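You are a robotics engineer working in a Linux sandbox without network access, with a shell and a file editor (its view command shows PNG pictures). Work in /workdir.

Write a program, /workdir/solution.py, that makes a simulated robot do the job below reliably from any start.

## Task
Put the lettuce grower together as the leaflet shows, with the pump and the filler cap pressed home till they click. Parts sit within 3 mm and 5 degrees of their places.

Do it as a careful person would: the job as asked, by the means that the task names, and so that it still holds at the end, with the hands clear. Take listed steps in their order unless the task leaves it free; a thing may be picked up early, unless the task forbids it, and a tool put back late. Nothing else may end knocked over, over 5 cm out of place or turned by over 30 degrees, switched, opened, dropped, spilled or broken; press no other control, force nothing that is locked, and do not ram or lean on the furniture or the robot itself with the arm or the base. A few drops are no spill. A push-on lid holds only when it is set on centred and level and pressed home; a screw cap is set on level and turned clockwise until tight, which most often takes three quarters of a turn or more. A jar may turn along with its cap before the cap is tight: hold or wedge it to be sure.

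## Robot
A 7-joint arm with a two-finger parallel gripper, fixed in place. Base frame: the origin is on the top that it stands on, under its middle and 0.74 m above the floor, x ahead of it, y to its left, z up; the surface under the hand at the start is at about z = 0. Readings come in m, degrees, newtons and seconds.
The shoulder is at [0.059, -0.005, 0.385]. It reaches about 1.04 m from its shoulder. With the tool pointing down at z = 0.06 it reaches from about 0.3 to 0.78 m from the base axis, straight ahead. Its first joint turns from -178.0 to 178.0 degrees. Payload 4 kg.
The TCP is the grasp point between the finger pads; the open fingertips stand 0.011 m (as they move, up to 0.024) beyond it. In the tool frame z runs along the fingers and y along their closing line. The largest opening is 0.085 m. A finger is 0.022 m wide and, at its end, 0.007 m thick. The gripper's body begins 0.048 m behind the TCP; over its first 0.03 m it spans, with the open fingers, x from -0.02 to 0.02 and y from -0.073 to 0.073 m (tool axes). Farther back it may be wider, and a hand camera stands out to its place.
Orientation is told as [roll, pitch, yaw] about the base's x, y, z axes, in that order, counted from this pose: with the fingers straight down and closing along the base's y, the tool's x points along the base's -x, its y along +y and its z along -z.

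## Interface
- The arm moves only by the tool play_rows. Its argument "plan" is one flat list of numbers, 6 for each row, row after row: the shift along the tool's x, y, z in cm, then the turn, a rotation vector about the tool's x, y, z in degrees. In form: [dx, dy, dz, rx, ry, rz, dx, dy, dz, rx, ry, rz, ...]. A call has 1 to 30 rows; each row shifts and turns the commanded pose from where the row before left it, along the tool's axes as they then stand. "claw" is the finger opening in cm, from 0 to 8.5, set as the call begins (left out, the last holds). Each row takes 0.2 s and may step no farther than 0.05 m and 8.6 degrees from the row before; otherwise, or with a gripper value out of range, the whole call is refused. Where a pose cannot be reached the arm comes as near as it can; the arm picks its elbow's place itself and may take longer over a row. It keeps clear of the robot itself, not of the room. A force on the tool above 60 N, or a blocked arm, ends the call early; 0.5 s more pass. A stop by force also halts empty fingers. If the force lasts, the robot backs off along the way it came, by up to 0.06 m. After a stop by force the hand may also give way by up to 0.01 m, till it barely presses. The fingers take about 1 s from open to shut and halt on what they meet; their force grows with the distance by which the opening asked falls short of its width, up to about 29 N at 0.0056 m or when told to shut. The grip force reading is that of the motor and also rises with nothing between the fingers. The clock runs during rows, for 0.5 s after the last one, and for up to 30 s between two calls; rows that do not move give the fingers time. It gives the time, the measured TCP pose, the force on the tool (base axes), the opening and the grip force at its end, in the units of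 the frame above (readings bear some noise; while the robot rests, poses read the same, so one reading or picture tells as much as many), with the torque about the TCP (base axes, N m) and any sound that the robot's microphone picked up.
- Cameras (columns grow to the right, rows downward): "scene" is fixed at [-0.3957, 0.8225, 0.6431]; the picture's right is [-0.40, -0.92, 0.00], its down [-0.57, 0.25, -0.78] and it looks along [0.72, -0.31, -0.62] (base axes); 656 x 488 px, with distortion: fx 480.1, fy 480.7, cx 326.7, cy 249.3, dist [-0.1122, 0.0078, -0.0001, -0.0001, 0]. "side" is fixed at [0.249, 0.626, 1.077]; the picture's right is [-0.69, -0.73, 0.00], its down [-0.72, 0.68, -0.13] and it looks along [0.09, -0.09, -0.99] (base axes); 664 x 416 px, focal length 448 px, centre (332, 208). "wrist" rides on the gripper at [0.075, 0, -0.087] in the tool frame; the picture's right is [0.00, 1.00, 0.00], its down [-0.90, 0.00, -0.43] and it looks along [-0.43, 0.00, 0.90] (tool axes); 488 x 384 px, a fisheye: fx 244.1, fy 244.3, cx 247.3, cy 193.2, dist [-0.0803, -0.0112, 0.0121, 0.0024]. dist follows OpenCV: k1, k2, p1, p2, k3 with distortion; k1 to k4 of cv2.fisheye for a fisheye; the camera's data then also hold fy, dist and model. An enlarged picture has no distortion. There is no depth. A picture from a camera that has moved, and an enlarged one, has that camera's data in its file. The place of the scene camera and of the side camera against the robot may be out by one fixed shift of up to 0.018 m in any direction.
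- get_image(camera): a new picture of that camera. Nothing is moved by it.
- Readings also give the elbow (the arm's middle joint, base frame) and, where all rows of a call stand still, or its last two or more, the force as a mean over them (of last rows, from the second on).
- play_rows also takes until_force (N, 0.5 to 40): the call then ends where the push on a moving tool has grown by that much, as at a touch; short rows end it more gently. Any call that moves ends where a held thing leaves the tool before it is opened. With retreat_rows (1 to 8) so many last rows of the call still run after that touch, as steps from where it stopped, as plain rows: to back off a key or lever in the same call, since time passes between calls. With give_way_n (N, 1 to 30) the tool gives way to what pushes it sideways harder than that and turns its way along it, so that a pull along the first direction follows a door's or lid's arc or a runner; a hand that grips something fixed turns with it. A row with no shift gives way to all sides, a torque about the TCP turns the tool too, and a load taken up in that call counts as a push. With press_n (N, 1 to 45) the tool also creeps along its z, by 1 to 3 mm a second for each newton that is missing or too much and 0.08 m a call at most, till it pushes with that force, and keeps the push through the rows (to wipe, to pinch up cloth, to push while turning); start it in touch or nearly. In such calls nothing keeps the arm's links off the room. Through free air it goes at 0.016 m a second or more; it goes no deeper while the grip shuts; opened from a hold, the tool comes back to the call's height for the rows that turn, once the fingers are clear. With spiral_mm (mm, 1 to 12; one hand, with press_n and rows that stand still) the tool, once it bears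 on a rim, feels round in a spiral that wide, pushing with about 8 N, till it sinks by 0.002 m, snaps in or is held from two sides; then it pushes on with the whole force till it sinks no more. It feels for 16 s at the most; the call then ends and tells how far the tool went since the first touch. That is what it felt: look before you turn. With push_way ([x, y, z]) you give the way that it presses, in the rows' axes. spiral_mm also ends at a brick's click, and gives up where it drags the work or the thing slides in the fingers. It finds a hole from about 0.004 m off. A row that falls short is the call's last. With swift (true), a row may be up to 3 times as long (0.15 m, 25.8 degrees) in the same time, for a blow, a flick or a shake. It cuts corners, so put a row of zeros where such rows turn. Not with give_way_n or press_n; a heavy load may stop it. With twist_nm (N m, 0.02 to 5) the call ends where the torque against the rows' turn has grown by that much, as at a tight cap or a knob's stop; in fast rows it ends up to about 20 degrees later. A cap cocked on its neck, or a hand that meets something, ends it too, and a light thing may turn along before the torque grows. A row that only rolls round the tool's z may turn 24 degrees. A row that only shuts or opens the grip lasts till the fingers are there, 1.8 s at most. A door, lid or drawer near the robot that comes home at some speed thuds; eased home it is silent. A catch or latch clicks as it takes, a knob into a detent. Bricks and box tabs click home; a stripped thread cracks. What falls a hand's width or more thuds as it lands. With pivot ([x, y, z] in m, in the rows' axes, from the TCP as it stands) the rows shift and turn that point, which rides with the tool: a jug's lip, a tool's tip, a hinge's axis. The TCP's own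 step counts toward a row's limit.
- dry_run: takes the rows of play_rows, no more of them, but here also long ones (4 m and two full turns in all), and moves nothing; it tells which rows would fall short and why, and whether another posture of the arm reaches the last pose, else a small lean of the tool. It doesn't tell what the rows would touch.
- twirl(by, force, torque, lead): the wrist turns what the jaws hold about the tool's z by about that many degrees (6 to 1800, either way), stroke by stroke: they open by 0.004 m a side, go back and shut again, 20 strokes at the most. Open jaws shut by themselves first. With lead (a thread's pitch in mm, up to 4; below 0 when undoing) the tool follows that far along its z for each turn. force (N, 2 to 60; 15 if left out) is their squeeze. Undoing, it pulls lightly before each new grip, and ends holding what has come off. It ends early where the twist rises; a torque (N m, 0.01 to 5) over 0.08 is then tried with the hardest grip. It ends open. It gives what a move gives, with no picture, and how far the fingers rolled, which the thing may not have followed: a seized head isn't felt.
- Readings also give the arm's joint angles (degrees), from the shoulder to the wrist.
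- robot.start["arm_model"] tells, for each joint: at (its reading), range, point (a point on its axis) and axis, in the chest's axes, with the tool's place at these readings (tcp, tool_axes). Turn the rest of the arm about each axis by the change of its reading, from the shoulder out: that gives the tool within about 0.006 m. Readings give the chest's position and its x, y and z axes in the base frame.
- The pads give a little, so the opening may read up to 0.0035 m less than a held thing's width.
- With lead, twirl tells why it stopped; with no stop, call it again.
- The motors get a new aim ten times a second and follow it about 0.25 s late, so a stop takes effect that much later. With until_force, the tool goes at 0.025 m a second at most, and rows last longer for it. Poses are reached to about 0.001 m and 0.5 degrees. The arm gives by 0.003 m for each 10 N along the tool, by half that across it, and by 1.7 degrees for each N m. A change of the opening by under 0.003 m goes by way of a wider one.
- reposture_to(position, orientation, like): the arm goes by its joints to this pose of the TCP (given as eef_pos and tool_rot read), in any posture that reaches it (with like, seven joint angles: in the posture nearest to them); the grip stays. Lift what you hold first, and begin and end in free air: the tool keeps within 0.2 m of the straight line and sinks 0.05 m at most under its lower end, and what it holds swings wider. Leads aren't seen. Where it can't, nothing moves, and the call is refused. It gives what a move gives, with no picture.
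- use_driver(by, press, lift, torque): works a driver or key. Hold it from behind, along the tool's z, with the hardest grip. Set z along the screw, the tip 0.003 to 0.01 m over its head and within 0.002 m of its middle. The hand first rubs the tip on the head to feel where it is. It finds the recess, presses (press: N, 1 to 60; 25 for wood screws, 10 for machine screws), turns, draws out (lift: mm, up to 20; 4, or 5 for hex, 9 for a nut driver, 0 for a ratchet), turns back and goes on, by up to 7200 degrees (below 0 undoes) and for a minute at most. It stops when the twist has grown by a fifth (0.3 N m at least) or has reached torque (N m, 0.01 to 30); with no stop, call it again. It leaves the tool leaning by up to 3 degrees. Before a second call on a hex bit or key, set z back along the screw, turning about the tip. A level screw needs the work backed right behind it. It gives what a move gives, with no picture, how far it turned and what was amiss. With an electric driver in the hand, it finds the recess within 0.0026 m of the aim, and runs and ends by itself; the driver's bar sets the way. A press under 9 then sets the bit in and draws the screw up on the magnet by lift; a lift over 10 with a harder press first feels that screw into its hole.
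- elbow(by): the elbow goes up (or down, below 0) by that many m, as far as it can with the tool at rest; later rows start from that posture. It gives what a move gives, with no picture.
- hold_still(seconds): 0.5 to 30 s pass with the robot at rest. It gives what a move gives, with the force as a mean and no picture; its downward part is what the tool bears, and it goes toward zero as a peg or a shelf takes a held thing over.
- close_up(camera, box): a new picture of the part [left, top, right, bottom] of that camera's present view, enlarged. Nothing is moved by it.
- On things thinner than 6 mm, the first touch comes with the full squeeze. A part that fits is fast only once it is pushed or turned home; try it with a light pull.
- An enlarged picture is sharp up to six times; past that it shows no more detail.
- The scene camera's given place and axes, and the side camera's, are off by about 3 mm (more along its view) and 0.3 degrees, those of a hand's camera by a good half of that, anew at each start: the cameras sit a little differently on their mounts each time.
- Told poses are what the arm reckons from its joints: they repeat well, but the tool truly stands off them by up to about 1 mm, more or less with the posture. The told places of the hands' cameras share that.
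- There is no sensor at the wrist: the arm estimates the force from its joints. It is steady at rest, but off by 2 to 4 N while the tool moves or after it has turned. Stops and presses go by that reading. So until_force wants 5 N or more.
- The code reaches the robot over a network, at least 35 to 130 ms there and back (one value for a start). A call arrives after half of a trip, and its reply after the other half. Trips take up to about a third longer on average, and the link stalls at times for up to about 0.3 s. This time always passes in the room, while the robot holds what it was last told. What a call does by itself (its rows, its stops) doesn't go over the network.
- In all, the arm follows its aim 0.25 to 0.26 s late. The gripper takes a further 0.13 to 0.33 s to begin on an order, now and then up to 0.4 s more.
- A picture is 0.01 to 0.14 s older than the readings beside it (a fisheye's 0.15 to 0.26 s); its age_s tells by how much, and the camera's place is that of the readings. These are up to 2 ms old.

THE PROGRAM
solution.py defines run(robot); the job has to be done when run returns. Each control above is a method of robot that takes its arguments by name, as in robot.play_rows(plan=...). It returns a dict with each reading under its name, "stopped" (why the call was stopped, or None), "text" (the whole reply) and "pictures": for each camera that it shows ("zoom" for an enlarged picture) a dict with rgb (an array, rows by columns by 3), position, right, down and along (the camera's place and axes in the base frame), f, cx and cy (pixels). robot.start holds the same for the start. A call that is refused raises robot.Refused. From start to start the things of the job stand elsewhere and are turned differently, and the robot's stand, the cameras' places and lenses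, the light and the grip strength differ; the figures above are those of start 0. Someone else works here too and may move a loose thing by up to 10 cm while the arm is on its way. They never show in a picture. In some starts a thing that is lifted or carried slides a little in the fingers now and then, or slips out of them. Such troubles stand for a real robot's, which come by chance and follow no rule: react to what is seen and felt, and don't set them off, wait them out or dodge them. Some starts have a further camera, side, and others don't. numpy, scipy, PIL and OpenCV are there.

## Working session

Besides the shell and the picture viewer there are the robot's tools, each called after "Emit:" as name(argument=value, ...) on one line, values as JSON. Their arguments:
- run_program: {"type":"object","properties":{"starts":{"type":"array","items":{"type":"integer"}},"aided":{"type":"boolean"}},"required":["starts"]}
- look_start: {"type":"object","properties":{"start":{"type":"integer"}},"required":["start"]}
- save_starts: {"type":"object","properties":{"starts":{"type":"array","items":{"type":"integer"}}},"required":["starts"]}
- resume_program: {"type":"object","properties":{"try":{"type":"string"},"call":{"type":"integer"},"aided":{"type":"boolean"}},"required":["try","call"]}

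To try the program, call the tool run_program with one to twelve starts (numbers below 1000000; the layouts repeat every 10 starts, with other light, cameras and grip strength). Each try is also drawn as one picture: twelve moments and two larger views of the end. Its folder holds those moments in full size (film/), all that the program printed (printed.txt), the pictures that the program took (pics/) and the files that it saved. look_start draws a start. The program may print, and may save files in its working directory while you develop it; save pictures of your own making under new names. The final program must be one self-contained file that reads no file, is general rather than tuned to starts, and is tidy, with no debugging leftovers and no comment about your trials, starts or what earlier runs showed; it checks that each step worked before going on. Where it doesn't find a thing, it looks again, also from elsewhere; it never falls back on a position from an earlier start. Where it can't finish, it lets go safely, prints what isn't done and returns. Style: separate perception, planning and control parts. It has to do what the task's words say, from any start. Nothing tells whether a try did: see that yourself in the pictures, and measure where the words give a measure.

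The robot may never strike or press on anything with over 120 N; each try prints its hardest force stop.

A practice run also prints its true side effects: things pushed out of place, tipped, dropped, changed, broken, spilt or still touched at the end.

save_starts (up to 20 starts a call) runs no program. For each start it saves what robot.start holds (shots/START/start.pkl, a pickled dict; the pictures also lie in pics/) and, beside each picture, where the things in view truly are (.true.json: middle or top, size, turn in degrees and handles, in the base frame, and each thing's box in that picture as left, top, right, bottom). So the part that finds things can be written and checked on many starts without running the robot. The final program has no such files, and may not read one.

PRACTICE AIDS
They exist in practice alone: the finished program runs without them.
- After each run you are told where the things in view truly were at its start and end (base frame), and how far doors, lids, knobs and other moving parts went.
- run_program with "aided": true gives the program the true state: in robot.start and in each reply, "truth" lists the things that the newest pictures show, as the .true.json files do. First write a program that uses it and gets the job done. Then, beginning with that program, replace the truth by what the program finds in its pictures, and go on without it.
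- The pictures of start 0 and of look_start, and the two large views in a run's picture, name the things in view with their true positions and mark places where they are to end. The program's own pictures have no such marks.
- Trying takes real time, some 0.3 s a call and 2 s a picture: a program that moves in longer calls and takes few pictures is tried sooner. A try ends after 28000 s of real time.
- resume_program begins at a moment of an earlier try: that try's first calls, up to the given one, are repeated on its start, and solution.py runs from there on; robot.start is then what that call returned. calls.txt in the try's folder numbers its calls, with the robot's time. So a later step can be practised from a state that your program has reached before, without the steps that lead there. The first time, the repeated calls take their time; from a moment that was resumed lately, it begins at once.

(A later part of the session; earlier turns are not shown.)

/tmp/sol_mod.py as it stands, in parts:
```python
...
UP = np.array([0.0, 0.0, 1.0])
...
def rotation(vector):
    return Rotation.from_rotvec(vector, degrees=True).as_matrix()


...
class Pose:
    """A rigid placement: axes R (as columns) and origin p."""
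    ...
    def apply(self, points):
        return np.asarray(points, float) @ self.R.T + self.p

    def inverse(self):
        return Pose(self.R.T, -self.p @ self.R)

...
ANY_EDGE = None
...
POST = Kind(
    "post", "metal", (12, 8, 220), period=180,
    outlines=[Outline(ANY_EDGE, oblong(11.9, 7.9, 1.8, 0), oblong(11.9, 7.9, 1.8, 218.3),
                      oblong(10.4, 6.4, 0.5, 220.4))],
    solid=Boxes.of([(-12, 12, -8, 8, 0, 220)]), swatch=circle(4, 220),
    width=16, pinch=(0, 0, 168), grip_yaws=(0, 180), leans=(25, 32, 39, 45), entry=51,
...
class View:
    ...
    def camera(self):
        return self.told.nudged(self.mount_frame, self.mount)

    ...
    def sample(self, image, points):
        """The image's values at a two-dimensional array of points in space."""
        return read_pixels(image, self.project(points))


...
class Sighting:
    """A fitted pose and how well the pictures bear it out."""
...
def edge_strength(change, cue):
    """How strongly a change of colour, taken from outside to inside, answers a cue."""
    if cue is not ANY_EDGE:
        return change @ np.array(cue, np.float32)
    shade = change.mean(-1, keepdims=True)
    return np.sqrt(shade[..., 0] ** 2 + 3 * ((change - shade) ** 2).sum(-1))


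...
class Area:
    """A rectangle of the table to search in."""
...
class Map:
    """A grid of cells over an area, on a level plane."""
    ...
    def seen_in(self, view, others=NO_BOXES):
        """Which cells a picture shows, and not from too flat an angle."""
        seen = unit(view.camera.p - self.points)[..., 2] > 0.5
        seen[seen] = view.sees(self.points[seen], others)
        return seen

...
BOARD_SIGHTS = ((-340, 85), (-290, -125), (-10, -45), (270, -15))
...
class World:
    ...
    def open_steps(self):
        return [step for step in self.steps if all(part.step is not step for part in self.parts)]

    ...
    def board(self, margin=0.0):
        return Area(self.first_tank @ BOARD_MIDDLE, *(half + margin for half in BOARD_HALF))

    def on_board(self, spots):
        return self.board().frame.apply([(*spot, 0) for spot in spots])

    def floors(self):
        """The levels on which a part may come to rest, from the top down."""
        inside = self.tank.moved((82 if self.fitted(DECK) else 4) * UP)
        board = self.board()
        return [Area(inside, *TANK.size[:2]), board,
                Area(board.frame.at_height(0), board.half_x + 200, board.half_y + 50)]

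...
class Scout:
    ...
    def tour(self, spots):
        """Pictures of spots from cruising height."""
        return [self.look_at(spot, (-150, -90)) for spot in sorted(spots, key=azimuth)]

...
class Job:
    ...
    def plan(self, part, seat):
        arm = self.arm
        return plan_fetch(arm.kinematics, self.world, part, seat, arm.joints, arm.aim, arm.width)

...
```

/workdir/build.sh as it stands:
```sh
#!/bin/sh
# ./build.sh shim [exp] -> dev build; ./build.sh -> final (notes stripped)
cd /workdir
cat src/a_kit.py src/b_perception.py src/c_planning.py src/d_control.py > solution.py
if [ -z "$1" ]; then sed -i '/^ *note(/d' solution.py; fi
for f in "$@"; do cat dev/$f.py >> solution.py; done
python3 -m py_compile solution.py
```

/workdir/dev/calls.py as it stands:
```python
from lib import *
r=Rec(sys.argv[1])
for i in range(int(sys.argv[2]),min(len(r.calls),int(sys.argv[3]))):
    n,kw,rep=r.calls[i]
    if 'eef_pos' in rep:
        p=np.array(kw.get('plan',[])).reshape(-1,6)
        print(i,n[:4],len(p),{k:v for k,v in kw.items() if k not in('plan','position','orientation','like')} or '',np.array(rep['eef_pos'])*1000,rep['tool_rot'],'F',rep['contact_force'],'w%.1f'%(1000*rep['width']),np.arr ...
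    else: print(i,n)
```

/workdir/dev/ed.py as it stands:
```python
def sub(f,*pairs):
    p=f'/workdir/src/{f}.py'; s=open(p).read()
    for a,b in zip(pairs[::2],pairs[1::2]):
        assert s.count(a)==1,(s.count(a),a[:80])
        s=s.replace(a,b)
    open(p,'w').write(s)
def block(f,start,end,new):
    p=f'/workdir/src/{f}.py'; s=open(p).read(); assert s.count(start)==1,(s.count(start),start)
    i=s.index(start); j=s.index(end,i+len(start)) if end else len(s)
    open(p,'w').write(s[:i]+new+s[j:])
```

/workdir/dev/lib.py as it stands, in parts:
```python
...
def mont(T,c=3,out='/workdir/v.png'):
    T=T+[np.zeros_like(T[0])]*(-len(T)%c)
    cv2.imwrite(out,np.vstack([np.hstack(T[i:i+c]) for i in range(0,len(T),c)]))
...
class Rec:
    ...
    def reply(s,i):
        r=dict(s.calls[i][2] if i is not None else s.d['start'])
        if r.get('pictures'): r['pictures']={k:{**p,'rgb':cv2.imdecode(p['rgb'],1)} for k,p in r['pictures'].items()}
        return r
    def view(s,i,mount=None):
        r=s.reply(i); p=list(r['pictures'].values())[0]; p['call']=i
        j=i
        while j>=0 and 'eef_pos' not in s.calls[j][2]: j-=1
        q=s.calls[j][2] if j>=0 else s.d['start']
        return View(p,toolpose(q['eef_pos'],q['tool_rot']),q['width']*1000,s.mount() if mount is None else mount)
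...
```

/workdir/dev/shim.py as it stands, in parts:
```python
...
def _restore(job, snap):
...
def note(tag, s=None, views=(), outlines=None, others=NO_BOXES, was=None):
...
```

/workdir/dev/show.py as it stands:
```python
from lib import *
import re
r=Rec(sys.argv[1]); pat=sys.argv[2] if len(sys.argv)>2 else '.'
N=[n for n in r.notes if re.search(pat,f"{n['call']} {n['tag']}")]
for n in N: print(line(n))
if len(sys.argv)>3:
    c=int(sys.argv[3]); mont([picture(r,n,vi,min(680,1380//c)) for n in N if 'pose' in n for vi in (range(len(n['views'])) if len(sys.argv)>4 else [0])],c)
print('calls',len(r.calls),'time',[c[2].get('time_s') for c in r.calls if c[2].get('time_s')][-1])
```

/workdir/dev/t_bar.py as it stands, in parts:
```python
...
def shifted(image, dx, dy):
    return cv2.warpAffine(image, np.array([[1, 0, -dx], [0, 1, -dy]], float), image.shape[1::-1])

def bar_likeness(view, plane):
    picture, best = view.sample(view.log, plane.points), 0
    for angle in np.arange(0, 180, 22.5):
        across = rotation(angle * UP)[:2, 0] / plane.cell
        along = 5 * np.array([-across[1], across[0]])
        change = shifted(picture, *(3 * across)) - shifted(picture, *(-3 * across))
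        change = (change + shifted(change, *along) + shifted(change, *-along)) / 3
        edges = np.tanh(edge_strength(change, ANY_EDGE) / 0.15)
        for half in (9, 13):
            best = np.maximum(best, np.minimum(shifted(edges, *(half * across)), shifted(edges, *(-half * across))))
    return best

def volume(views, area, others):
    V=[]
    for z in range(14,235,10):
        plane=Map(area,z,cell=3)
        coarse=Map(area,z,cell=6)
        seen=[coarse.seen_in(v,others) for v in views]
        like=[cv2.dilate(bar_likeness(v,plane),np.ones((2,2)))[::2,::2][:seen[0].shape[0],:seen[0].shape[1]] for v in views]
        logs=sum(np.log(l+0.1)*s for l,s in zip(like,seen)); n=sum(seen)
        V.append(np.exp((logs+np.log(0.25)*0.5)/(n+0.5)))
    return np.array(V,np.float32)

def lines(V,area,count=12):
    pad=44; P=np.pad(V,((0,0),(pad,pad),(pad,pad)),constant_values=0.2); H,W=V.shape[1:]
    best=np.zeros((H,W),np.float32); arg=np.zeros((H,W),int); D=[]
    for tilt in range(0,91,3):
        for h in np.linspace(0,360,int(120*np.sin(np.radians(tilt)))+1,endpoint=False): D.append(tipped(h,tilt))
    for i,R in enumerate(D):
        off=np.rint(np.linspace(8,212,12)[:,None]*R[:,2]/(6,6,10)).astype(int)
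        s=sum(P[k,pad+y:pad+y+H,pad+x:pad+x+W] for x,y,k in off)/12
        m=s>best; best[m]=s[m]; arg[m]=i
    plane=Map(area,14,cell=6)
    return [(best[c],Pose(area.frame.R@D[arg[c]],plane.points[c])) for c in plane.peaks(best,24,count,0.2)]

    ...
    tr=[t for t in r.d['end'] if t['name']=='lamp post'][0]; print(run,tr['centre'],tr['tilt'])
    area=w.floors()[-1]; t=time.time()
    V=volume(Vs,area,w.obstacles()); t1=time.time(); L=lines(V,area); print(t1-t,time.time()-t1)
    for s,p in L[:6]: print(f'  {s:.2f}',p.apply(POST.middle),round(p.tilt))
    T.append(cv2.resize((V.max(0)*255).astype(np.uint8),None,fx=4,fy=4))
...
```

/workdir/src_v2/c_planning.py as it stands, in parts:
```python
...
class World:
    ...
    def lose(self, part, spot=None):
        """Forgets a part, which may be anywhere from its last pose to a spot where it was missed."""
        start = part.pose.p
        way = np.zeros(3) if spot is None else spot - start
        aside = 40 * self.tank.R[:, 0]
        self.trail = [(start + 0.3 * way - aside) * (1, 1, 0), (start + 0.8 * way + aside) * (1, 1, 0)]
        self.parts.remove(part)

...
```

```bash
cd /workdir/dev; python3 - <<'E'
s=open('t_bar.py').read()
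s=s.replace("""        plane=Map(area,z,cell=3)
        coarse=Map(area,z,cell=6)
""","""        plane=Map(area,z,cell=3)
        coarse=Map(area,z,cell=6)
""").replace("like=[cv2.dilate(bar_likeness(v,plane),np.ones((2,2)))[::2,::2][:seen[0].shape[0],:seen[0].shape[1]] for v in views]","like=[cv2.resize(cv2.dilate(bar_likeness(v,plane),np.ones((3,3))),seen[0].shape[::-1]) for v in views]")
open('t_bar.py','w').write(s)
E
python3 t_bar.py 030_start34 030_start39 030_start40
```

```text
030_start34 [0.581, 0.309, 0.122] 0
4.223860263824463 0.3672201633453369
  0.81 [922.2 221.9  91.8] 45
  0.81 [902.9 172.5  87.6] 48
  0.81 [885.7 156.9  91.8] 45
  0.81 [834.3 135.   99.5] 39
  0.81 [621.2 513.1  19.8] 87
  0.81 [527.5 512.6  19.8] 87
030_start39 [0.791, 0.515, 0.028] 100
4.285960674285889 0.37928342819213867
  0.81 [719.3 523.8 109.3] 30
  0.81 [763.4 511.2  91.8] 45
  0.81 [830.7 306.1  91.8] 45
  0.81 [855.8 360.3  91.8] 45
  0.81 [466.9 344.8 106.3] 33
  0.81 [774.9 269.2 106.3] 33
030_start40 [0.369, 0.512, 0.083] 124
4.402586460113525 0.33882665634155273
  0.82 [382.8 344.6 116.7] 21
  0.82 [380.5 343.7 114.5] 24
  0.81 [253.2 342.7 112. ] 27
  0.81 [276.8 341.9 116.7] 21
  0.81 [836.  354.3  83.2] 51
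  0.81 [820.3 281.4  73.9] 57
```

```bash
cd /workdir/dev; python3 - <<'E'
s=open('t_bar.py').read()
a=s.index('def bar_likeness'); b=s.index('def volume')
s=s[:a]+'''def bar_likeness(view, plane):
    picture, best = cv2.GaussianBlur(view.sample(view.log, plane.points),(0,0),0.7), 0
    slope = [cv2.Sobel(picture, -1, *order, scale=0.25) for order in ((1, 0), (0, 1))]
    for angle in np.arange(0, 180, 15):
        across, along = rotation(angle * UP)[:2, :2].T.astype(np.float32)
        sharp, blunt = (edge_strength(way[0] * slope[0] + way[1] * slope[1], ANY_EDGE) for way in (across, along))
        edges = np.tanh((sharp - 3 * blunt) / 0.06)
        edges = sum(shifted(edges, *(k * along)) for k in (-3, 0, 3)) / 3
        for half in (2.8, 3.7, 4.6):
            best = np.maximum(best, np.minimum(shifted(edges, *(half * across)), shifted(edges, *(-half * across))))
    return best

'''+s[b:]
open('t_bar.py','w').write(s)
E
python3 t_bar.py 030_start34 030_start39 030_start40
```

```text
030_start34 [0.581, 0.309, 0.122] 0
7.64875602722168 0.46085023880004883
  0.79 [304.5 470.2  87.6] 48
  0.79 [140.3 469.3  83.2] 51
  0.79 [202.5 469.7  87.6] 48
  0.78 [ 77.8 469.   78.7] 54
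  0.77 [252.9 469.9  83.2] 51
  0.77 [626.5 181.2  78.7] 54
030_start39 [0.791, 0.515, 0.028] 100
6.6253087520599365 0.38785576820373535
  0.81 [753.3 511.5  99.5] 39
  0.79 [ 75.8 615.3  78.7] 54
  0.78 [425.4 340.2 103. ] 36
  0.78 [152.7 623.6  48. ] 72
  0.78 [274.2 620.7  58.7] 66
  0.78 [164.6 620.7  58.7] 66
030_start40 [0.369, 0.512, 0.083] 124
7.496331214904785 0.5384700298309326
  0.82 [410.5 343.6 114.5] 24
  0.81 [275.5 340.8 116.7] 21
  0.81 [127.2 598.1 103. ] 36
  0.81 [155.2 600.5 103. ] 36
  0.81 [ 49.8 600.5  99.5] 39
  0.81 [224.9 341.4 109.3] 30
```

View /workdir/v.png

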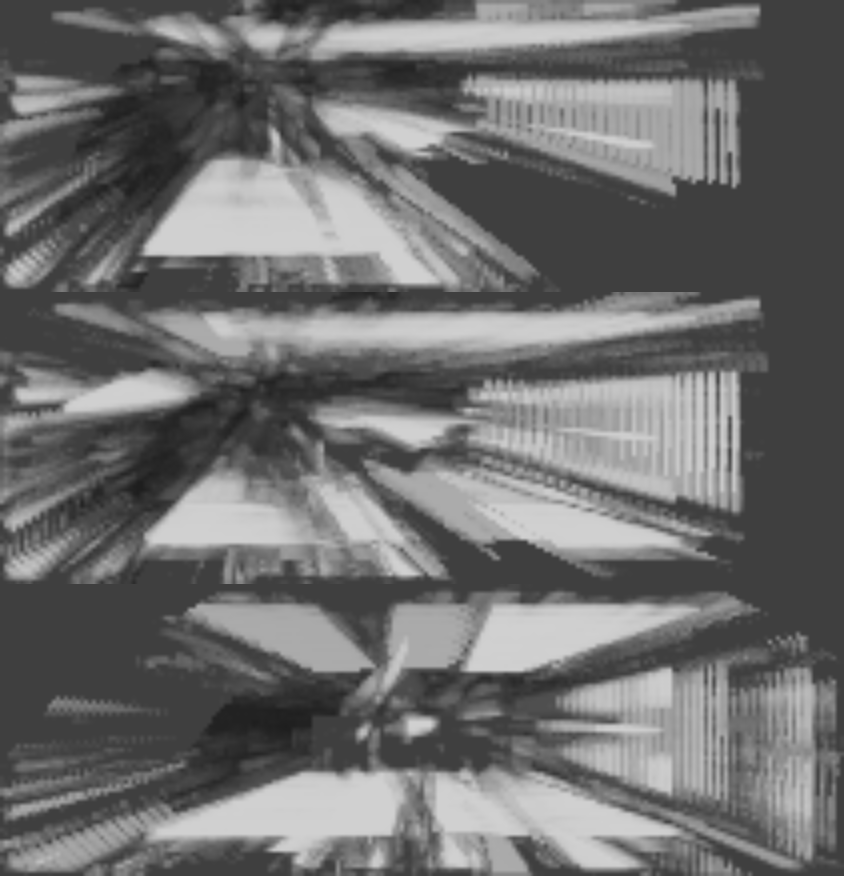

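```bash
cd /workdir/dev; cat x2.py; for r in 031_start42 031_start43 031_start49; do python3 show.py $r 'post|hood' | tail -22 | cut -c1-120 | grep -E 'refind|verify|insert'; done; python3 show.py 031_start43 'verify dome' | tail -1; grep -n '' ../runs/031_start43/calls.txt | sed -n '268,282p' | cut -c1-120
```

```text
# experiment: turn parts over and photograph them
def _shoot(job, part, tag):
    sc = job.scout
    close = sc.look_round(part.kind, part.pose)
    s = locate(part.kind, part.pose, close, span=16, turn=20)
    z = [sc.eye.zoom(close[-1], s.pose.apply(part.kind.points))]
    note(f"zoom {tag} {part.kind.name}", s, z, part.kind.outlines_at(part.pose))
    note(f"close {tag} {part.kind.name}", s, close, part.kind.outlines_at(part.pose), was=part.pose)
    if s.support > 0.4: part.pose = s.pose
    spot = part.pose.p * (1, 1, 0)
    far = sc.tour([spot + (90, -30, 0), spot + (-60, 20, 0)])
    note(f"far {tag} {part.kind.name}", Sighting(part.pose), far, part.kind.outlines_at(part.pose))

def _turn(job, part, tilt):
    w = job.world
    def plan(part, seat):
        poses = rests(w, part, tilt); a = job.arm
        ways = pairings(w, part, side_grips(part), lambda g: [q for p in poses for q in spun(p, g, (0, 180))], a.aim)
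        if tilt == part.kind.lying: ways = [h for h in ways if abs(wrap(h.rest.yaw - w.tank.yaw, 180)) < 35]
        return first_doable(a.kinematics, w, part, ways, a.joints, a.aim, a.width)
    job.plan = plan
    h = job.reach_for(part, None); del job.plan
    job.take_hold(part, h.grip); job.set_down(h.rest)

def experiment(job):
    w = job.world; job.scout.survey()
    job.do_step(w.steps[0]); job.do_step(w.steps[1])
    for kind in (DOME, POD, CAP):
        part = min(w.loose(kind), key=lambda p: p.pose.apart(w.tank)[0])
        try:
            _shoot(job, part, 'upright')
            _turn(job, part, kind.lying); _shoot(job, part, 'lying')
            _turn(job, part, 180); _shoot(job, part, 'inverted')
        except Exception as e: print(kind.name, repr(e))

_plausible = plausible
def plausible(kind, s, views, solids, support):
    return _plausible(kind, s, views, solids, support) if kind.stands(s.pose) else True
 284 refind post       s0.82 f0.74 v0.53 err [-0.7  0.1  0. ] y-0.5 tilt 0.0/0
 309 verify post       s0.82 f0.63 v0.45 err [-0.1  0.2 -0.1] y-0.5 tilt 0.2/0 d [ 1.5 -0.6 -0.1]
 313 refind hood       s0.84 f0.57 v1.00 err [-0.2 -0.2  0.3] y-0.0 tilt 0.0/0
 330 verify hood       s0.84 f0.45 v1.00 err [-0.3  0.9 -1.1] y-0.1 tilt 4.4/4 d [-1.3  2.3 -0.2]
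 275 refind post       s0.80 f0.75 v0.56 err [-0.4 -0.3  0. ] y-0.1 tilt 0.0/0
 300 verify post       s0.85 f0.74 v0.48 err [-0.6 -0.2  0.3] y-0.7 tilt 0.3/0 d [ 1.2 -0.5  0.3]
 307 refind hood       s0.82 f0.56 v1.00 err [-1.6 -0.7  0.3] y-0.3 tilt 0.0/0
 325 verify hood       s0.73 f0.26 v1.00 err [-0.5  0.5  0.9] y-0.3 tilt 5.3/4 d [0.4 2.1 1.4]
 275 refind post       s0.66 f0.59 v0.53 err [ 0.5 -1.2  0. ] y-0.9 tilt 0.0/0
 300 verify post       s0.87 f0.68 v0.45 err [ 1.  -0.5  0. ] y-1.2 tilt 0.2/0 d [2.  0.7 0. ]
 304 refind hood       s0.86 f0.65 v1.00 err [0.4 0.1 0.3] y-0.2 tilt 0.0/0
 320 verify hood       s0.85 f0.51 v1.00 err [ 0.3 -0.   0.4] y-0.2 tilt 4.5/5 d [-1.5  1.3  1.3]
calls 326 time 519.5
268:268 428.5 s get_image
269:269 432.4 s play_rows
270:270 432.5 s get_image
271:271 432.6 s close_up
272:272 433.9 s play_rows
273:273 434.0 s get_image
274:274 434.1 s close_up
275:275 435.6 s play_rows
276:276 436.9 s play_rows
277:277 438.1 s play_rows
278:278 439.2 s play_rows
279:279 442.9 s play_rows
280:280 443.7 s play_rows
281:281 443.7 s get_image
282:282 445.3 s play_rows
```

```bash
cd /workdir/dev; cat > resume.py <<'E'

# resume helper: restores the world from the recorded try whose readings match robot.start
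def resume(job):
    import glob
    start = job.arm.robot.start
    if start['time_s'] < 1: return
    for run in RESUMED:
        d = pickle.load(open(glob.glob(f'/workdir/runs/{run}*/rec.pkl')[0], 'rb'))
        for n in d['notes']:
            q = [c[2] for c in d['calls'][:n['call']] if 'eef_pos' in c[2]]
            if q and n['tag'].startswith(RESUME_TAG) and np.allclose(q[-1]['joint angles'], start['joint angles'], atol=0.25):
                _restore(job, n['snap']); w = job.world; w.surveyed = True
                for p in w.parts: p.clicked = True
                print('resumed', run, n['call']); return
    raise RuntimeError('no snapshot')
RESUMED = ['031_start43', '031_start49', '031_start42']; RESUME_TAG = 'refind'
E
cat > x4.py <<'E'

# experiment: drop the post, then photograph
def inject(job, kinds, rng):
    rec = job.arm.robot; w = job.world
    todo = [rng.choice([s for s in w.open_steps() if s.kind is k]) for k in kinds]
    play = rec.play_rows
    def play_rows(plan, **kw):
        n = len(plan) // 6; steps = w.open_steps()
        if w.held and steps and steps[0] in todo and n > 7 and not kw:
            todo.remove(steps[0]); k = int(rng.integers(2, n - 1))
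            play(plan=plan[:6 * k])
            play(plan=plan[6 * k:6 * min(n, k + 3)], claw=min(8.5, job.arm.width / 10 + 0.6))
            r = dict(play(plan=[0] * 6, claw=0)); r['stopped'] = 'the held thing left the tool'
            rec.get_image(camera='scene'); note('dropped', f'{w.held.kind.name} row {k}/{n}')
            return r
        return play(plan=plan, **kw)
    rec.play_rows = play_rows

def experiment(job):
    resume(job); w = job.world
    inject(job, DROPS, np.random.default_rng())
    if PHOTO:
        def hunt(kind):
            V = job.scout.tour(w.trail) + job.scout.tour(w.on_board(BOARD_SIGHTS))
            note('guess post', Sighting(Pose()), V, POST.outlines); raise RuntimeError('done')
        job.scout.hunt = hunt
    job.run()
DROPS = [POST]; PHOTO = True
E
python3 - <<'E'
from ed import *
sub('c_planning','''        aside = 40 * self.tank.R[:, 0]
''','''        aside = self.tank.R @ (40, 60, 0)
''')
E
cd ..; ./build.sh shim resume x4
```

```text
(no output)
```

Emit:
resume_program(try="031_start43", call=275, aided=true)

```text
start 43: the program ran to its end; ended at 508 s after 50 calls; force stops 0; side effects: none; picture: runs/032_start43/film.png
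truly, at the start (base frame, m): grow deck middle [0.138, 0.298, 0.027], turned -90.0 degrees; net basket middle [0.572, 0.203, 0.04], turned -180.0 degrees; seed pod middle [0.567, 0.293, 0.043], turned -180.0 degrees; clear dome middle [0.452, 0.403, 0.031], turned -180.0 degrees; net basket middle [0.652, 0.203, 0.04], turned -180.0 degrees; seed pod middle [0.647, 0.293, 0.043], turned -180.0 degrees; clear dome middle [0.537, 0.403, 0.031], turned -180.0 degrees; net basket middle [0.732, 0.203, 0.04], turned -180.0 degrees; seed pod middle [0.727, 0.293, 0.043], turned -180.0 degrees; clear dome middle [0.622, 0.403, 0.031], turned -180.0 degrees; lamp post middle [0.737, 0.403, 0.122], turned -180.0 degrees; lamp hood middle [-0.011, 0.303, 0.024], turned -90.0 degrees; water pump middle [0.267, 0.398, 0.036], turned -180.0 degrees; filler cap middle [0.347, 0.398, 0.02], turned -180.0 degrees; grower board middle [0.362, 0.303, 0.019], turned -180.0 degrees; grower tank middle [0.372, 0.245, 0.051], turned -180.0 degrees
truly, at the end (base frame, m): grow deck middle [0.372, 0.259, 0.097], turned 180.0 degrees; net basket middle [0.33, 0.259, 0.082], turned 180.0 degrees; seed pod middle [0.329, 0.258, 0.089], turned 179.0 degrees; clear dome middle [0.33, 0.259, 0.116], turned 179.0 degrees; net basket middle [0.401, 0.259, 0.082], turned 173.0 degrees; seed pod middle [0.4, 0.258, 0.089], turned 179.0 degrees; clear dome middle [0.401, 0.259, 0.116], turned 180.0 degrees; net basket middle [0.471, 0.259, 0.082], turned -170.0 degrees; seed pod middle [0.472, 0.259, 0.089], turned 179.0 degrees; clear dome middle [0.471, 0.259, 0.116], turned 171.0 degrees; lamp post middle [0.656, 0.268, 0.024], turned -92.0 degrees; lamp hood middle [-0.011, 0.303, 0.024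], turned -90.0 degrees; water pump middle [0.274, 0.258, 0.044], turned -180.0 degrees; filler cap middle [0.267, 0.259, 0.102], turned 180.0 degrees
resumed 031_start43 275
20 Setback with the post: the post has left the fingers
Traceback (most recent call last):
  File "solution.py", line 2296, in run
    globals().get('experiment', Job.run)(job)
    ~~~~~~~~~~~~~~~~~~~~~~~~~~~~~~~~~~~~^^^^^
  File "solution.py", line 2344, in experiment
    job.run()
    ~~~~~~~^^
  File "solution.py", line 2218, in run
    self.advance()
    ~~~~~~~~~~~~^^
  File "solution.py", line 2190, in advance
    self.do_step(self.world.open_steps()[0])
    ~~~~~~~~~~~~^^^^^^^^^^^^^^^^^^^^^^^^^^^^
  File "solution.py", line 2133, in do_step
    self.scout.hunt(kind)
    ~~~~~~~~~~~~~~~^^^^^^
  File "solution.py", line 2342, in hunt
    note('guess post', Sighting(Pose()), V, POST.outlines); raise RuntimeError('done')
                                                            ^^^^^^^^^^^^^^^^^^^^^^^^^^
RuntimeError: done
```

```bash
cd /workdir; ls runs | tail -4; tail -3 solution.py; sed -i "s/raise RuntimeError('done')/raise SystemError/" dev/x4.py; sed -i "s/^    job.run()$/    try: job.run()\n    except SystemError: pass/" dev/x4.py; ./build.sh shim resume x4; tail -9 solution.py
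```

```text
031_start42
031_start43
031_start49
032_start43
        job.scout.hunt = hunt
    job.run()
DROPS = [POST]; PHOTO = True
    inject(job, DROPS, np.random.default_rng())
    if PHOTO:
        def hunt(kind):
            V = job.scout.tour(w.trail) + job.scout.tour(w.on_board(BOARD_SIGHTS))
            note('guess post', Sighting(Pose()), V, POST.outlines); raise SystemError
        job.scout.hunt = hunt
    try: job.run()
    except SystemError: pass
DROPS = [POST]; PHOTO = True
```

Emit:
resume_program(try="031_start43", call=275, aided=true)

```text
start 43: the program ran to its end; ended at 554 s after 70 calls; force stops 0; side effects: none; picture: runs/033_start43/film.png
truly, at the start (base frame, m): grow deck middle [0.138, 0.298, 0.027], turned -90.0 degrees; net basket middle [0.572, 0.203, 0.04], turned -180.0 degrees; seed pod middle [0.567, 0.293, 0.043], turned -180.0 degrees; clear dome middle [0.452, 0.403, 0.031], turned -180.0 degrees; net basket middle [0.652, 0.203, 0.04], turned -180.0 degrees; seed pod middle [0.647, 0.293, 0.043], turned -180.0 degrees; clear dome middle [0.537, 0.403, 0.031], turned -180.0 degrees; net basket middle [0.732, 0.203, 0.04], turned -180.0 degrees; seed pod middle [0.727, 0.293, 0.043], turned -180.0 degrees; clear dome middle [0.622, 0.403, 0.031], turned -180.0 degrees; lamp post middle [0.737, 0.403, 0.122], turned -180.0 degrees; lamp hood middle [-0.011, 0.303, 0.024], turned -90.0 degrees; water pump middle [0.267, 0.398, 0.036], turned -180.0 degrees; filler cap middle [0.347, 0.398, 0.02], turned -180.0 degrees; grower board middle [0.362, 0.303, 0.019], turned -180.0 degrees; grower tank middle [0.372, 0.245, 0.051], turned -180.0 degrees
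truly, at the end (base frame, m): grow deck middle [0.372, 0.259, 0.097], turned 180.0 degrees; net basket middle [0.33, 0.259, 0.082], turned 180.0 degrees; seed pod middle [0.329, 0.258, 0.089], turned 179.0 degrees; clear dome middle [0.33, 0.259, 0.116], turned 179.0 degrees; net basket middle [0.401, 0.259, 0.082], turned 173.0 degrees; seed pod middle [0.4, 0.258, 0.089], turned 179.0 degrees; clear dome middle [0.401, 0.259, 0.116], turned 180.0 degrees; net basket middle [0.471, 0.259, 0.082], turned -170.0 degrees; seed pod middle [0.472, 0.259, 0.089], turned 179.0 degrees; clear dome middle [0.471, 0.259, 0.116], turned 171.0 degrees; lamp post middle [0.372, 0.184, 0.142], turned 180.0 degrees; lamp hood middle [0.372, 0.229, 0.242], turned 180.0 degrees; filler cap middle [0.267, 0.259, 0.102], turned 180.0 degrees; grower tank middle [0.372, 0.245, 0.051], turned 180.0 degrees; grower board middle [0.362, 0.303, 0.019], turned -180.0 degrees; grower leaflet middle [0.457, -0.038, 0.133], turned 163.0 degrees
resumed 031_start43 275
20 Setback with the post: the post has left the fingers
The grower is put together.
```

Emit:
resume_program(try="031_start43", call=275, aided=true)

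```text
start 43: the program ran to its end; ended at 508 s after 50 calls; force stops 0; side effects: none; picture: runs/034_start43/film.png
truly, at the start (base frame, m): grow deck middle [0.138, 0.298, 0.027], turned -90.0 degrees; net basket middle [0.572, 0.203, 0.04], turned -180.0 degrees; seed pod middle [0.567, 0.293, 0.043], turned -180.0 degrees; clear dome middle [0.452, 0.403, 0.031], turned -180.0 degrees; net basket middle [0.652, 0.203, 0.04], turned -180.0 degrees; seed pod middle [0.647, 0.293, 0.043], turned -180.0 degrees; clear dome middle [0.537, 0.403, 0.031], turned -180.0 degrees; net basket middle [0.732, 0.203, 0.04], turned -180.0 degrees; seed pod middle [0.727, 0.293, 0.043], turned -180.0 degrees; clear dome middle [0.622, 0.403, 0.031], turned -180.0 degrees; lamp post middle [0.737, 0.403, 0.122], turned -180.0 degrees; lamp hood middle [-0.011, 0.303, 0.024], turned -90.0 degrees; water pump middle [0.267, 0.398, 0.036], turned -180.0 degrees; filler cap middle [0.347, 0.398, 0.02], turned -180.0 degrees; grower board middle [0.362, 0.303, 0.019], turned -180.0 degrees; grower tank middle [0.372, 0.245, 0.051], turned -180.0 degrees
truly, at the end (base frame, m): grow deck middle [0.372, 0.259, 0.097], turned 180.0 degrees; net basket middle [0.33, 0.259, 0.082], turned 180.0 degrees; seed pod middle [0.329, 0.258, 0.089], turned 179.0 degrees; clear dome middle [0.33, 0.259, 0.116], turned 179.0 degrees; net basket middle [0.401, 0.259, 0.082], turned 173.0 degrees; seed pod middle [0.4, 0.258, 0.089], turned 179.0 degrees; clear dome middle [0.401, 0.259, 0.116], turned 180.0 degrees; net basket middle [0.471, 0.259, 0.082], turned -170.0 degrees; seed pod middle [0.472, 0.259, 0.089], turned 179.0 degrees; clear dome middle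 [0.471, 0.259, 0.116], turned 171.0 degrees; lamp post middle [0.541, 0.29, 0.122], turned 171.0 degrees; lamp hood middle [-0.011, 0.303, 0.024], turned -90.0 degrees; filler cap middle [0.267, 0.259, 0.102], turned 180.0 degrees
resumed 031_start43 275
20 Setback with the post: the post has left the fingers
```

Emit:
resume_program(try="031_start49", call=275, aided=true)

```text
start 49: the program ran to its end; ended at 524 s after 64 calls; force stops 1, the hardest at 65 N; side effects: none; picture: runs/035_start49/film.png
truly, at the start (base frame, m): grow deck middle [0.088, 0.448, 0.027], turned -90.0 degrees; net basket middle [0.522, 0.353, 0.04], turned -180.0 degrees; seed pod middle [0.517, 0.443, 0.043], turned -180.0 degrees; clear dome middle [0.402, 0.553, 0.031], turned -180.0 degrees; net basket middle [0.602, 0.353, 0.04], turned -180.0 degrees; seed pod middle [0.597, 0.443, 0.043], turned -180.0 degrees; clear dome middle [0.487, 0.553, 0.031], turned -180.0 degrees; net basket middle [0.682, 0.353, 0.04], turned -180.0 degrees; seed pod middle [0.677, 0.443, 0.043], turned -180.0 degrees; clear dome middle [0.572, 0.553, 0.031], turned -180.0 degrees; lamp post middle [0.687, 0.553, 0.122], turned -180.0 degrees; lamp hood middle [-0.062, 0.453, 0.024], turned -90.0 degrees; water pump middle [0.217, 0.548, 0.036], turned -180.0 degrees; filler cap middle [0.297, 0.548, 0.02], turned -180.0 degrees; grower tank middle [0.322, 0.395, 0.051], turned -180.0 degrees; grower board middle [0.312, 0.453, 0.019], turned -180.0 degrees
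truly, at the end (base frame, m): grow deck middle [0.322, 0.408, 0.097], turned -180.0 degrees; net basket middle [0.28, 0.407, 0.082], turned 179.0 degrees; seed pod middle [0.279, 0.407, 0.089], turned 179.0 degrees; clear dome middle [0.28, 0.407, 0.116], turned 180.0 degrees; net basket middle [0.35, 0.408, 0.082], turned 175.0 degrees; seed pod middle [0.35, 0.409, 0.089], turned 179.0 degrees; clear dome middle [0.35, 0.408, 0.116], turned 179.0 degrees; net basket middle [0.419, 0.408, 0.082], turned 179.0 degrees; seed pod middle [0.418, 0.406, 0.089], turned -180.0 degrees; clear dome middle [0.419, 0.408, 0.116], turned 179.0 degrees; lamp post middle [0.37, 0.292, 0.067], turned 170.0 degrees; lamp hood middle [-0.062, 0.453, 0.024], turned -90.0 degrees; water pump middle [0.224, 0.408, 0.044], turned 180.0 degrees; filler cap middle [0.217, 0.408, 0.102], turned -180.0 degrees
resumed 031_start49 275
20 Setback with the post: the post has left the fingers
30 Setback with the post: the arm stopped short: stopped in row 16: the force on the tool passed its limit at 65 N (the readings are from after the stop); the commanded pose is now the measured one
```

Emit:
resume_program(try="031_start49", call=275, aided=true)

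```text
start 49: the program ran to its end; ended at 512 s after 51 calls; force stops 0; side effects: none; picture: runs/036_start49/film.png
truly, at the start (base frame, m): grow deck middle [0.088, 0.448, 0.027], turned -90.0 degrees; net basket middle [0.522, 0.353, 0.04], turned -180.0 degrees; seed pod middle [0.517, 0.443, 0.043], turned -180.0 degrees; clear dome middle [0.402, 0.553, 0.031], turned -180.0 degrees; net basket middle [0.602, 0.353, 0.04], turned -180.0 degrees; seed pod middle [0.597, 0.443, 0.043], turned -180.0 degrees; clear dome middle [0.487, 0.553, 0.031], turned -180.0 degrees; net basket middle [0.682, 0.353, 0.04], turned -180.0 degrees; seed pod middle [0.677, 0.443, 0.043], turned -180.0 degrees; clear dome middle [0.572, 0.553, 0.031], turned -180.0 degrees; lamp post middle [0.687, 0.553, 0.122], turned -180.0 degrees; lamp hood middle [-0.062, 0.453, 0.024], turned -90.0 degrees; water pump middle [0.217, 0.548, 0.036], turned -180.0 degrees; filler cap middle [0.297, 0.548, 0.02], turned -180.0 degrees; grower tank middle [0.322, 0.395, 0.051], turned -180.0 degrees; grower board middle [0.312, 0.453, 0.019], turned -180.0 degrees
truly, at the end (base frame, m): grow deck middle [0.322, 0.408, 0.097], turned -180.0 degrees; net basket middle [0.28, 0.407, 0.082], turned 179.0 degrees; seed pod middle [0.279, 0.407, 0.089], turned 179.0 degrees; clear dome middle [0.28, 0.407, 0.116], turned -180.0 degrees; net basket middle [0.349, 0.407, 0.082], turned 179.0 degrees; seed pod middle [0.349, 0.406, 0.089], turned -179.0 degrees; clear dome middle [0.35, 0.408, 0.116], turned 179.0 degrees; net basket middle [0.419, 0.408, 0.082], turned 179.0 degrees; seed pod middle [0.418, 0.407, 0.089], turned -180.0 degrees; clear dome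 middle [0.419, 0.408, 0.116], turned 179.0 degrees; lamp post middle [0.484, 0.455, 0.122], turned -176.0 degrees; lamp hood middle [-0.062, 0.453, 0.024], turned -90.0 degrees; filler cap middle [0.217, 0.408, 0.102], turned -180.0 degrees
resumed 031_start49 275
20 Setback with the post: the post has left the fingers
```

```bash
cd /workdir/dev; python3 show.py 035_start49 . | cut -c1-170; python3 calls.py 035_start49 14 32 | cut -c1-150
```

```text
   7 refind post       s0.72 f0.62 v0.53 err [ 1. -1.  0.] y-1.3 tilt 0.0/0
  13 between post      s0.70 f0.78 v1.00 err [ 1.  -1.1  0. ] y-1.3 tilt 0.0/0
  16 draw: 0 56.2 [-0.9, -1.5, -0.6]
  20 dropped: post row 18/27
  20 mishap: the post has left the fingers
  29 base deck         s0.83 f0.72 v0.68 err [ 0.6 -0.7  0. ] y-0.1 tilt 0.0/0
  29 verify post       s0.36 f0.13 v0.73 err [-39.1 -35.3 -58.9] y2.3 tilt 1.3/0 d [-1.9  2.5  3.1]
  29 free post         s0.37 f0.10 v0.78 err [-48.9 -32.6 -55.9] y0.3 tilt 1.8/0 d [-10.1   7.6   6.2]
  30 event: play_rows heard=None stopped=stopped in row 16: the force on the tool passed its limit at 65 N (the readings are from after the stop); the commanded  w=0.0852
  30 mishap: the arm stopped short: stopped in row 16: the force on the tool passed its limit at 65 N (the readings are from after the stop); the commanded pose is now th
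  34 refind dome       s0.98 f0.96 v0.91 err [ 0.9 -0.3  0. ] y0.0 tilt 0.0/0
  40 between dome      s0.87 f0.76 v0.92 err [ 0.8 -0.3  0. ] y0.0 tilt 0.0/0
  43 rough dome        s0.68 f0.47 v0.88 err [-0.4 -0.7  0.8] y0.0 tilt 1.9/0 d [ 0.1 -0.7  0.5]
  44 firm dome         s0.60 f0.77 v0.94 err [-0.1 -0.6  0.3] y0.0 tilt 0.3/0 d [-0.2 -0.5 -0. ]
  44 held dome         s0.72 f0.53 v0.93 err [-0.  -0.6  0.6] y0.0 tilt 2.3/0 d [ 0.6 -0.8  0.4]
  44 base deck         s0.77 f0.60 v0.41 err [ 0.7 -0.9  0. ] y-0.3 tilt 0.0/0
  48 insert: proud 1.3 F [0.0, -0.7, 2.0] click False
  51 verify dome       s0.95 f0.82 v1.00 err [ 0.3 -0.6  0.8] y0.0 tilt 0.2/0 d [-0.5  0.5  0.8]
  63 guess post        s0.00 f0.00 v0.00 err [-370. -292.   43.] y10.0 tilt 0.0/57
calls 63 time 523.5
14 play 3  [673.8 552.1 199.6] [-0.2, -45.0, -1.2] F [1.8, 1.0, -0.6] w16.0   
15 play 15 {'until_force': 7} [673.5 551.5 254.3] [-0.3, -45.0, -1.2] F [-0.9, -1.5, -0.6] w16.0   
16 play 18  [384.6 394.3 354.6] [0.1, -45.1, -0.5] F [-1.0, -0.5, -0.1] w16.0   
17 play 3 {'claw': 2.2} [326.9 347.2 354.7] [0.1, -45.1, -0.1] F [-1.8, 0.3, -0.2] w22.0   
18 play 1 {'claw': 0} [327.7 348.1 354.3] [0.0, -45.0, 0.0] F [-1.3, -0.1, -0.3] w0.0   
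19 get_image
20 get_image
21 get_image
22 play 1  [327.7 348.1 354.4] [0.0, -45.0, 0.0] F [-1.4, -0.1, -0.5] w0.0   
23 play 1 {'claw': 0.5} [327.7 348.1 354.4] [0.0, -45.0, 0.0] F [-1.3, -0.2, -0.4] w6.0   
24 play 1 {'claw': 8.5} [327.7 348.1 354.3] [0.1, -45.0, 0.0] F [-1.5, -0.1, -0.4] w85.2   
25 play 9  [312.3 333.8 337.2] [0.0, 0.0, -8.3] F [-2.4, -1.0, 0.2] w85.2   
26 get_image
27 play 17  [327.9 339.8 336.8] [0.1, -0.1, -128.5] F [-2.7, -3.4, 2.8] w85.2   
28 get_image
29 play 17  [374.2 416.7 263.9] [1.0, -2.8, -9.9] F [-1.6, -0.9, 0.9] w85.2   stopped in row 16: the force on the tool pass
30 get_image
31 get_image
```

```bash
cd /workdir/dev; python3 - <<'E'
from lib import *
r=Rec('035_start49'); T=[]
for i in (19,20,30):
    p=r.reply(i); im=list(p['pictures'].values())[0]['rgb'][...,::-1]
    print(i,[(t['centre'],t['tilt']) for t in p['truth'] if t['name']=='lamp post'])
    T.append(cv2.resize(np.ascontiguousarray(im[60:360,150:550]),(600,450)))
T.append(cv2.resize(np.ascontiguousarray(r.reply(28)['pictures']['wrist']['rgb'][...,::-1]),(600,450)))
print([(t['centre'],t['tilt']) for t in r.reply(28)['truth'] if t['name']=='lamp post'])
mont(T,2)
E
```

```text
19 [([0.362, 0.369, 0.204], 0)]
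20 [([0.362, 0.369, 0.204], 0)]
30 [([0.378, 0.404, 0.201], 22)]
[([0.362, 0.369, 0.204], 0)]
```

View /workdir/v.png

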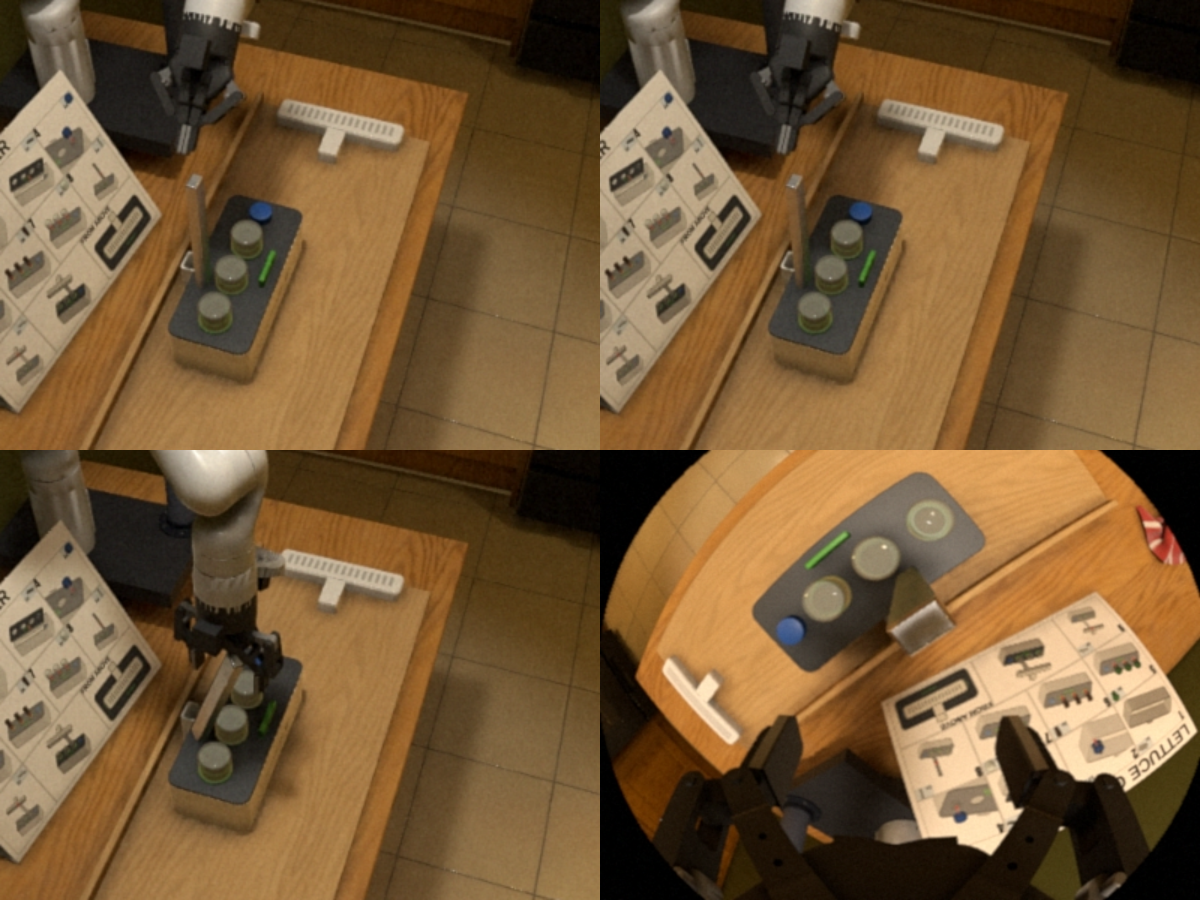

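```bash
cd /workdir/dev; python3 - <<'E'
s=open('t_bar.py').read()
a=s.index('def volume'); b=s.index('def lines')
s=s[:a]+'''def volume(views, area, others):
    V=[]; ground=Map(area,12,cell=6)
    bare=[ground.seen_in(v,others).astype(np.float32) for v in views]
    bare=[cv2.erode(b,np.ones((3,3))) for b in bare]
    for z in range(14,235,10):
        plane=Map(area,z,cell=3)
        coarse=Map(area,z,cell=6)
        seen=[]
        for v,b in zip(views,bare):
            e=v.camera.p; g=e+(coarse.points-e)*(e[2]-12)/(e[2]-z)
            seen.append(cv2.remap(b,*(((area.frame.inverse().apply(g)[...,:2]+(area.half_x,area.half_y))/6).astype(np.float32).transpose(2,0,1)),cv2.INTER_NEAREST))
        like=[cv2.resize(cv2.dilate(bar_likeness(v,plane),np.ones((3,3))),seen[0].shape[::-1]) for v in views]
        n=sum(seen)
        V.append((sum(l*s for l,s in zip(like,seen))+0.25*1.5)/(n+1.5))
    return np.array(V,np.float32)

'''+s[b:]
s=s.replace("area=w.floors()[-1];","area=Area(w.board().frame,630,165);").replace("for s,p in L[:6]","for s,p in L[:4]")
open('t_bar.py','w').write(s)
E
python3 t_bar.py 032 034 035 036 030_start34 030_start39 030_start40
```

```text
032 [0.656, 0.268, 0.024] 90
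13.252856969833374 0.410938024520874
  0.81 [659.7 262.4  25.5] 84
  0.79 [656.9 262.4  19.8] 87
  0.64 [570.7 284.8  78.7] 54
  0.54 [468.2 189.7  99.5] 39
034 [0.541, 0.29, 0.122] 0
12.934174537658691 0.39351868629455566
  0.55 [474.2 189.7  99.5] 39
  0.54 [888.5 380.4  99.5] 39
  0.48 [-17.8 385.9  69. ] 60
  0.46 [610.8 189.6 114.5] 24
035 [0.37, 0.292, 0.067] 57
13.62122654914856 0.428739070892334
  0.57 [249.7 328.8  78.7] 54
  0.56 [238.4 337.2 112. ] 27
  0.56 [242.5 337.9 120.3] 15
  0.53 [280.1 338.3 121.6] 12
036 [0.484, 0.455, 0.122] 0
14.116863489151001 0.4576129913330078
  0.62 [-73.3 499.9  69. ] 60
  0.61 [-73.4 468.3  69. ] 60
  0.55 [281.3 337.4  95.7] 42
  0.55 [440.6 339.3 109.3] 30
030_start34 [0.581, 0.309, 0.122] 0
4.4318742752075195 0.445767879486084
  0.52 [579.8 312.  122.6] 9
  0.49 [895.3 379.8  95.7] 42
  0.45 [-107.   293.5   14. ] 90
  0.44 [-16.9 285.4  69. ] 60
030_start39 [0.791, 0.515, 0.028] 100
5.050137042999268 0.40402913093566895
  0.67 [744.4 515.8 106.3] 33
  0.67 [766.9 509.4  95.7] 42
  0.67 [724.  522.  114.5] 24
  0.58 [-157.2  448.5   14. ] 90
030_start40 [0.369, 0.512, 0.083] 124
4.9259033203125 0.7137565612792969
  0.62 [394.  351.6 118.6] 18
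  0.57 [-264.9  420.1   14. ] 90
  0.57 [-270.9  412.1   14. ] 90
  0.55 [358.3 312.7  14. ] 90
```

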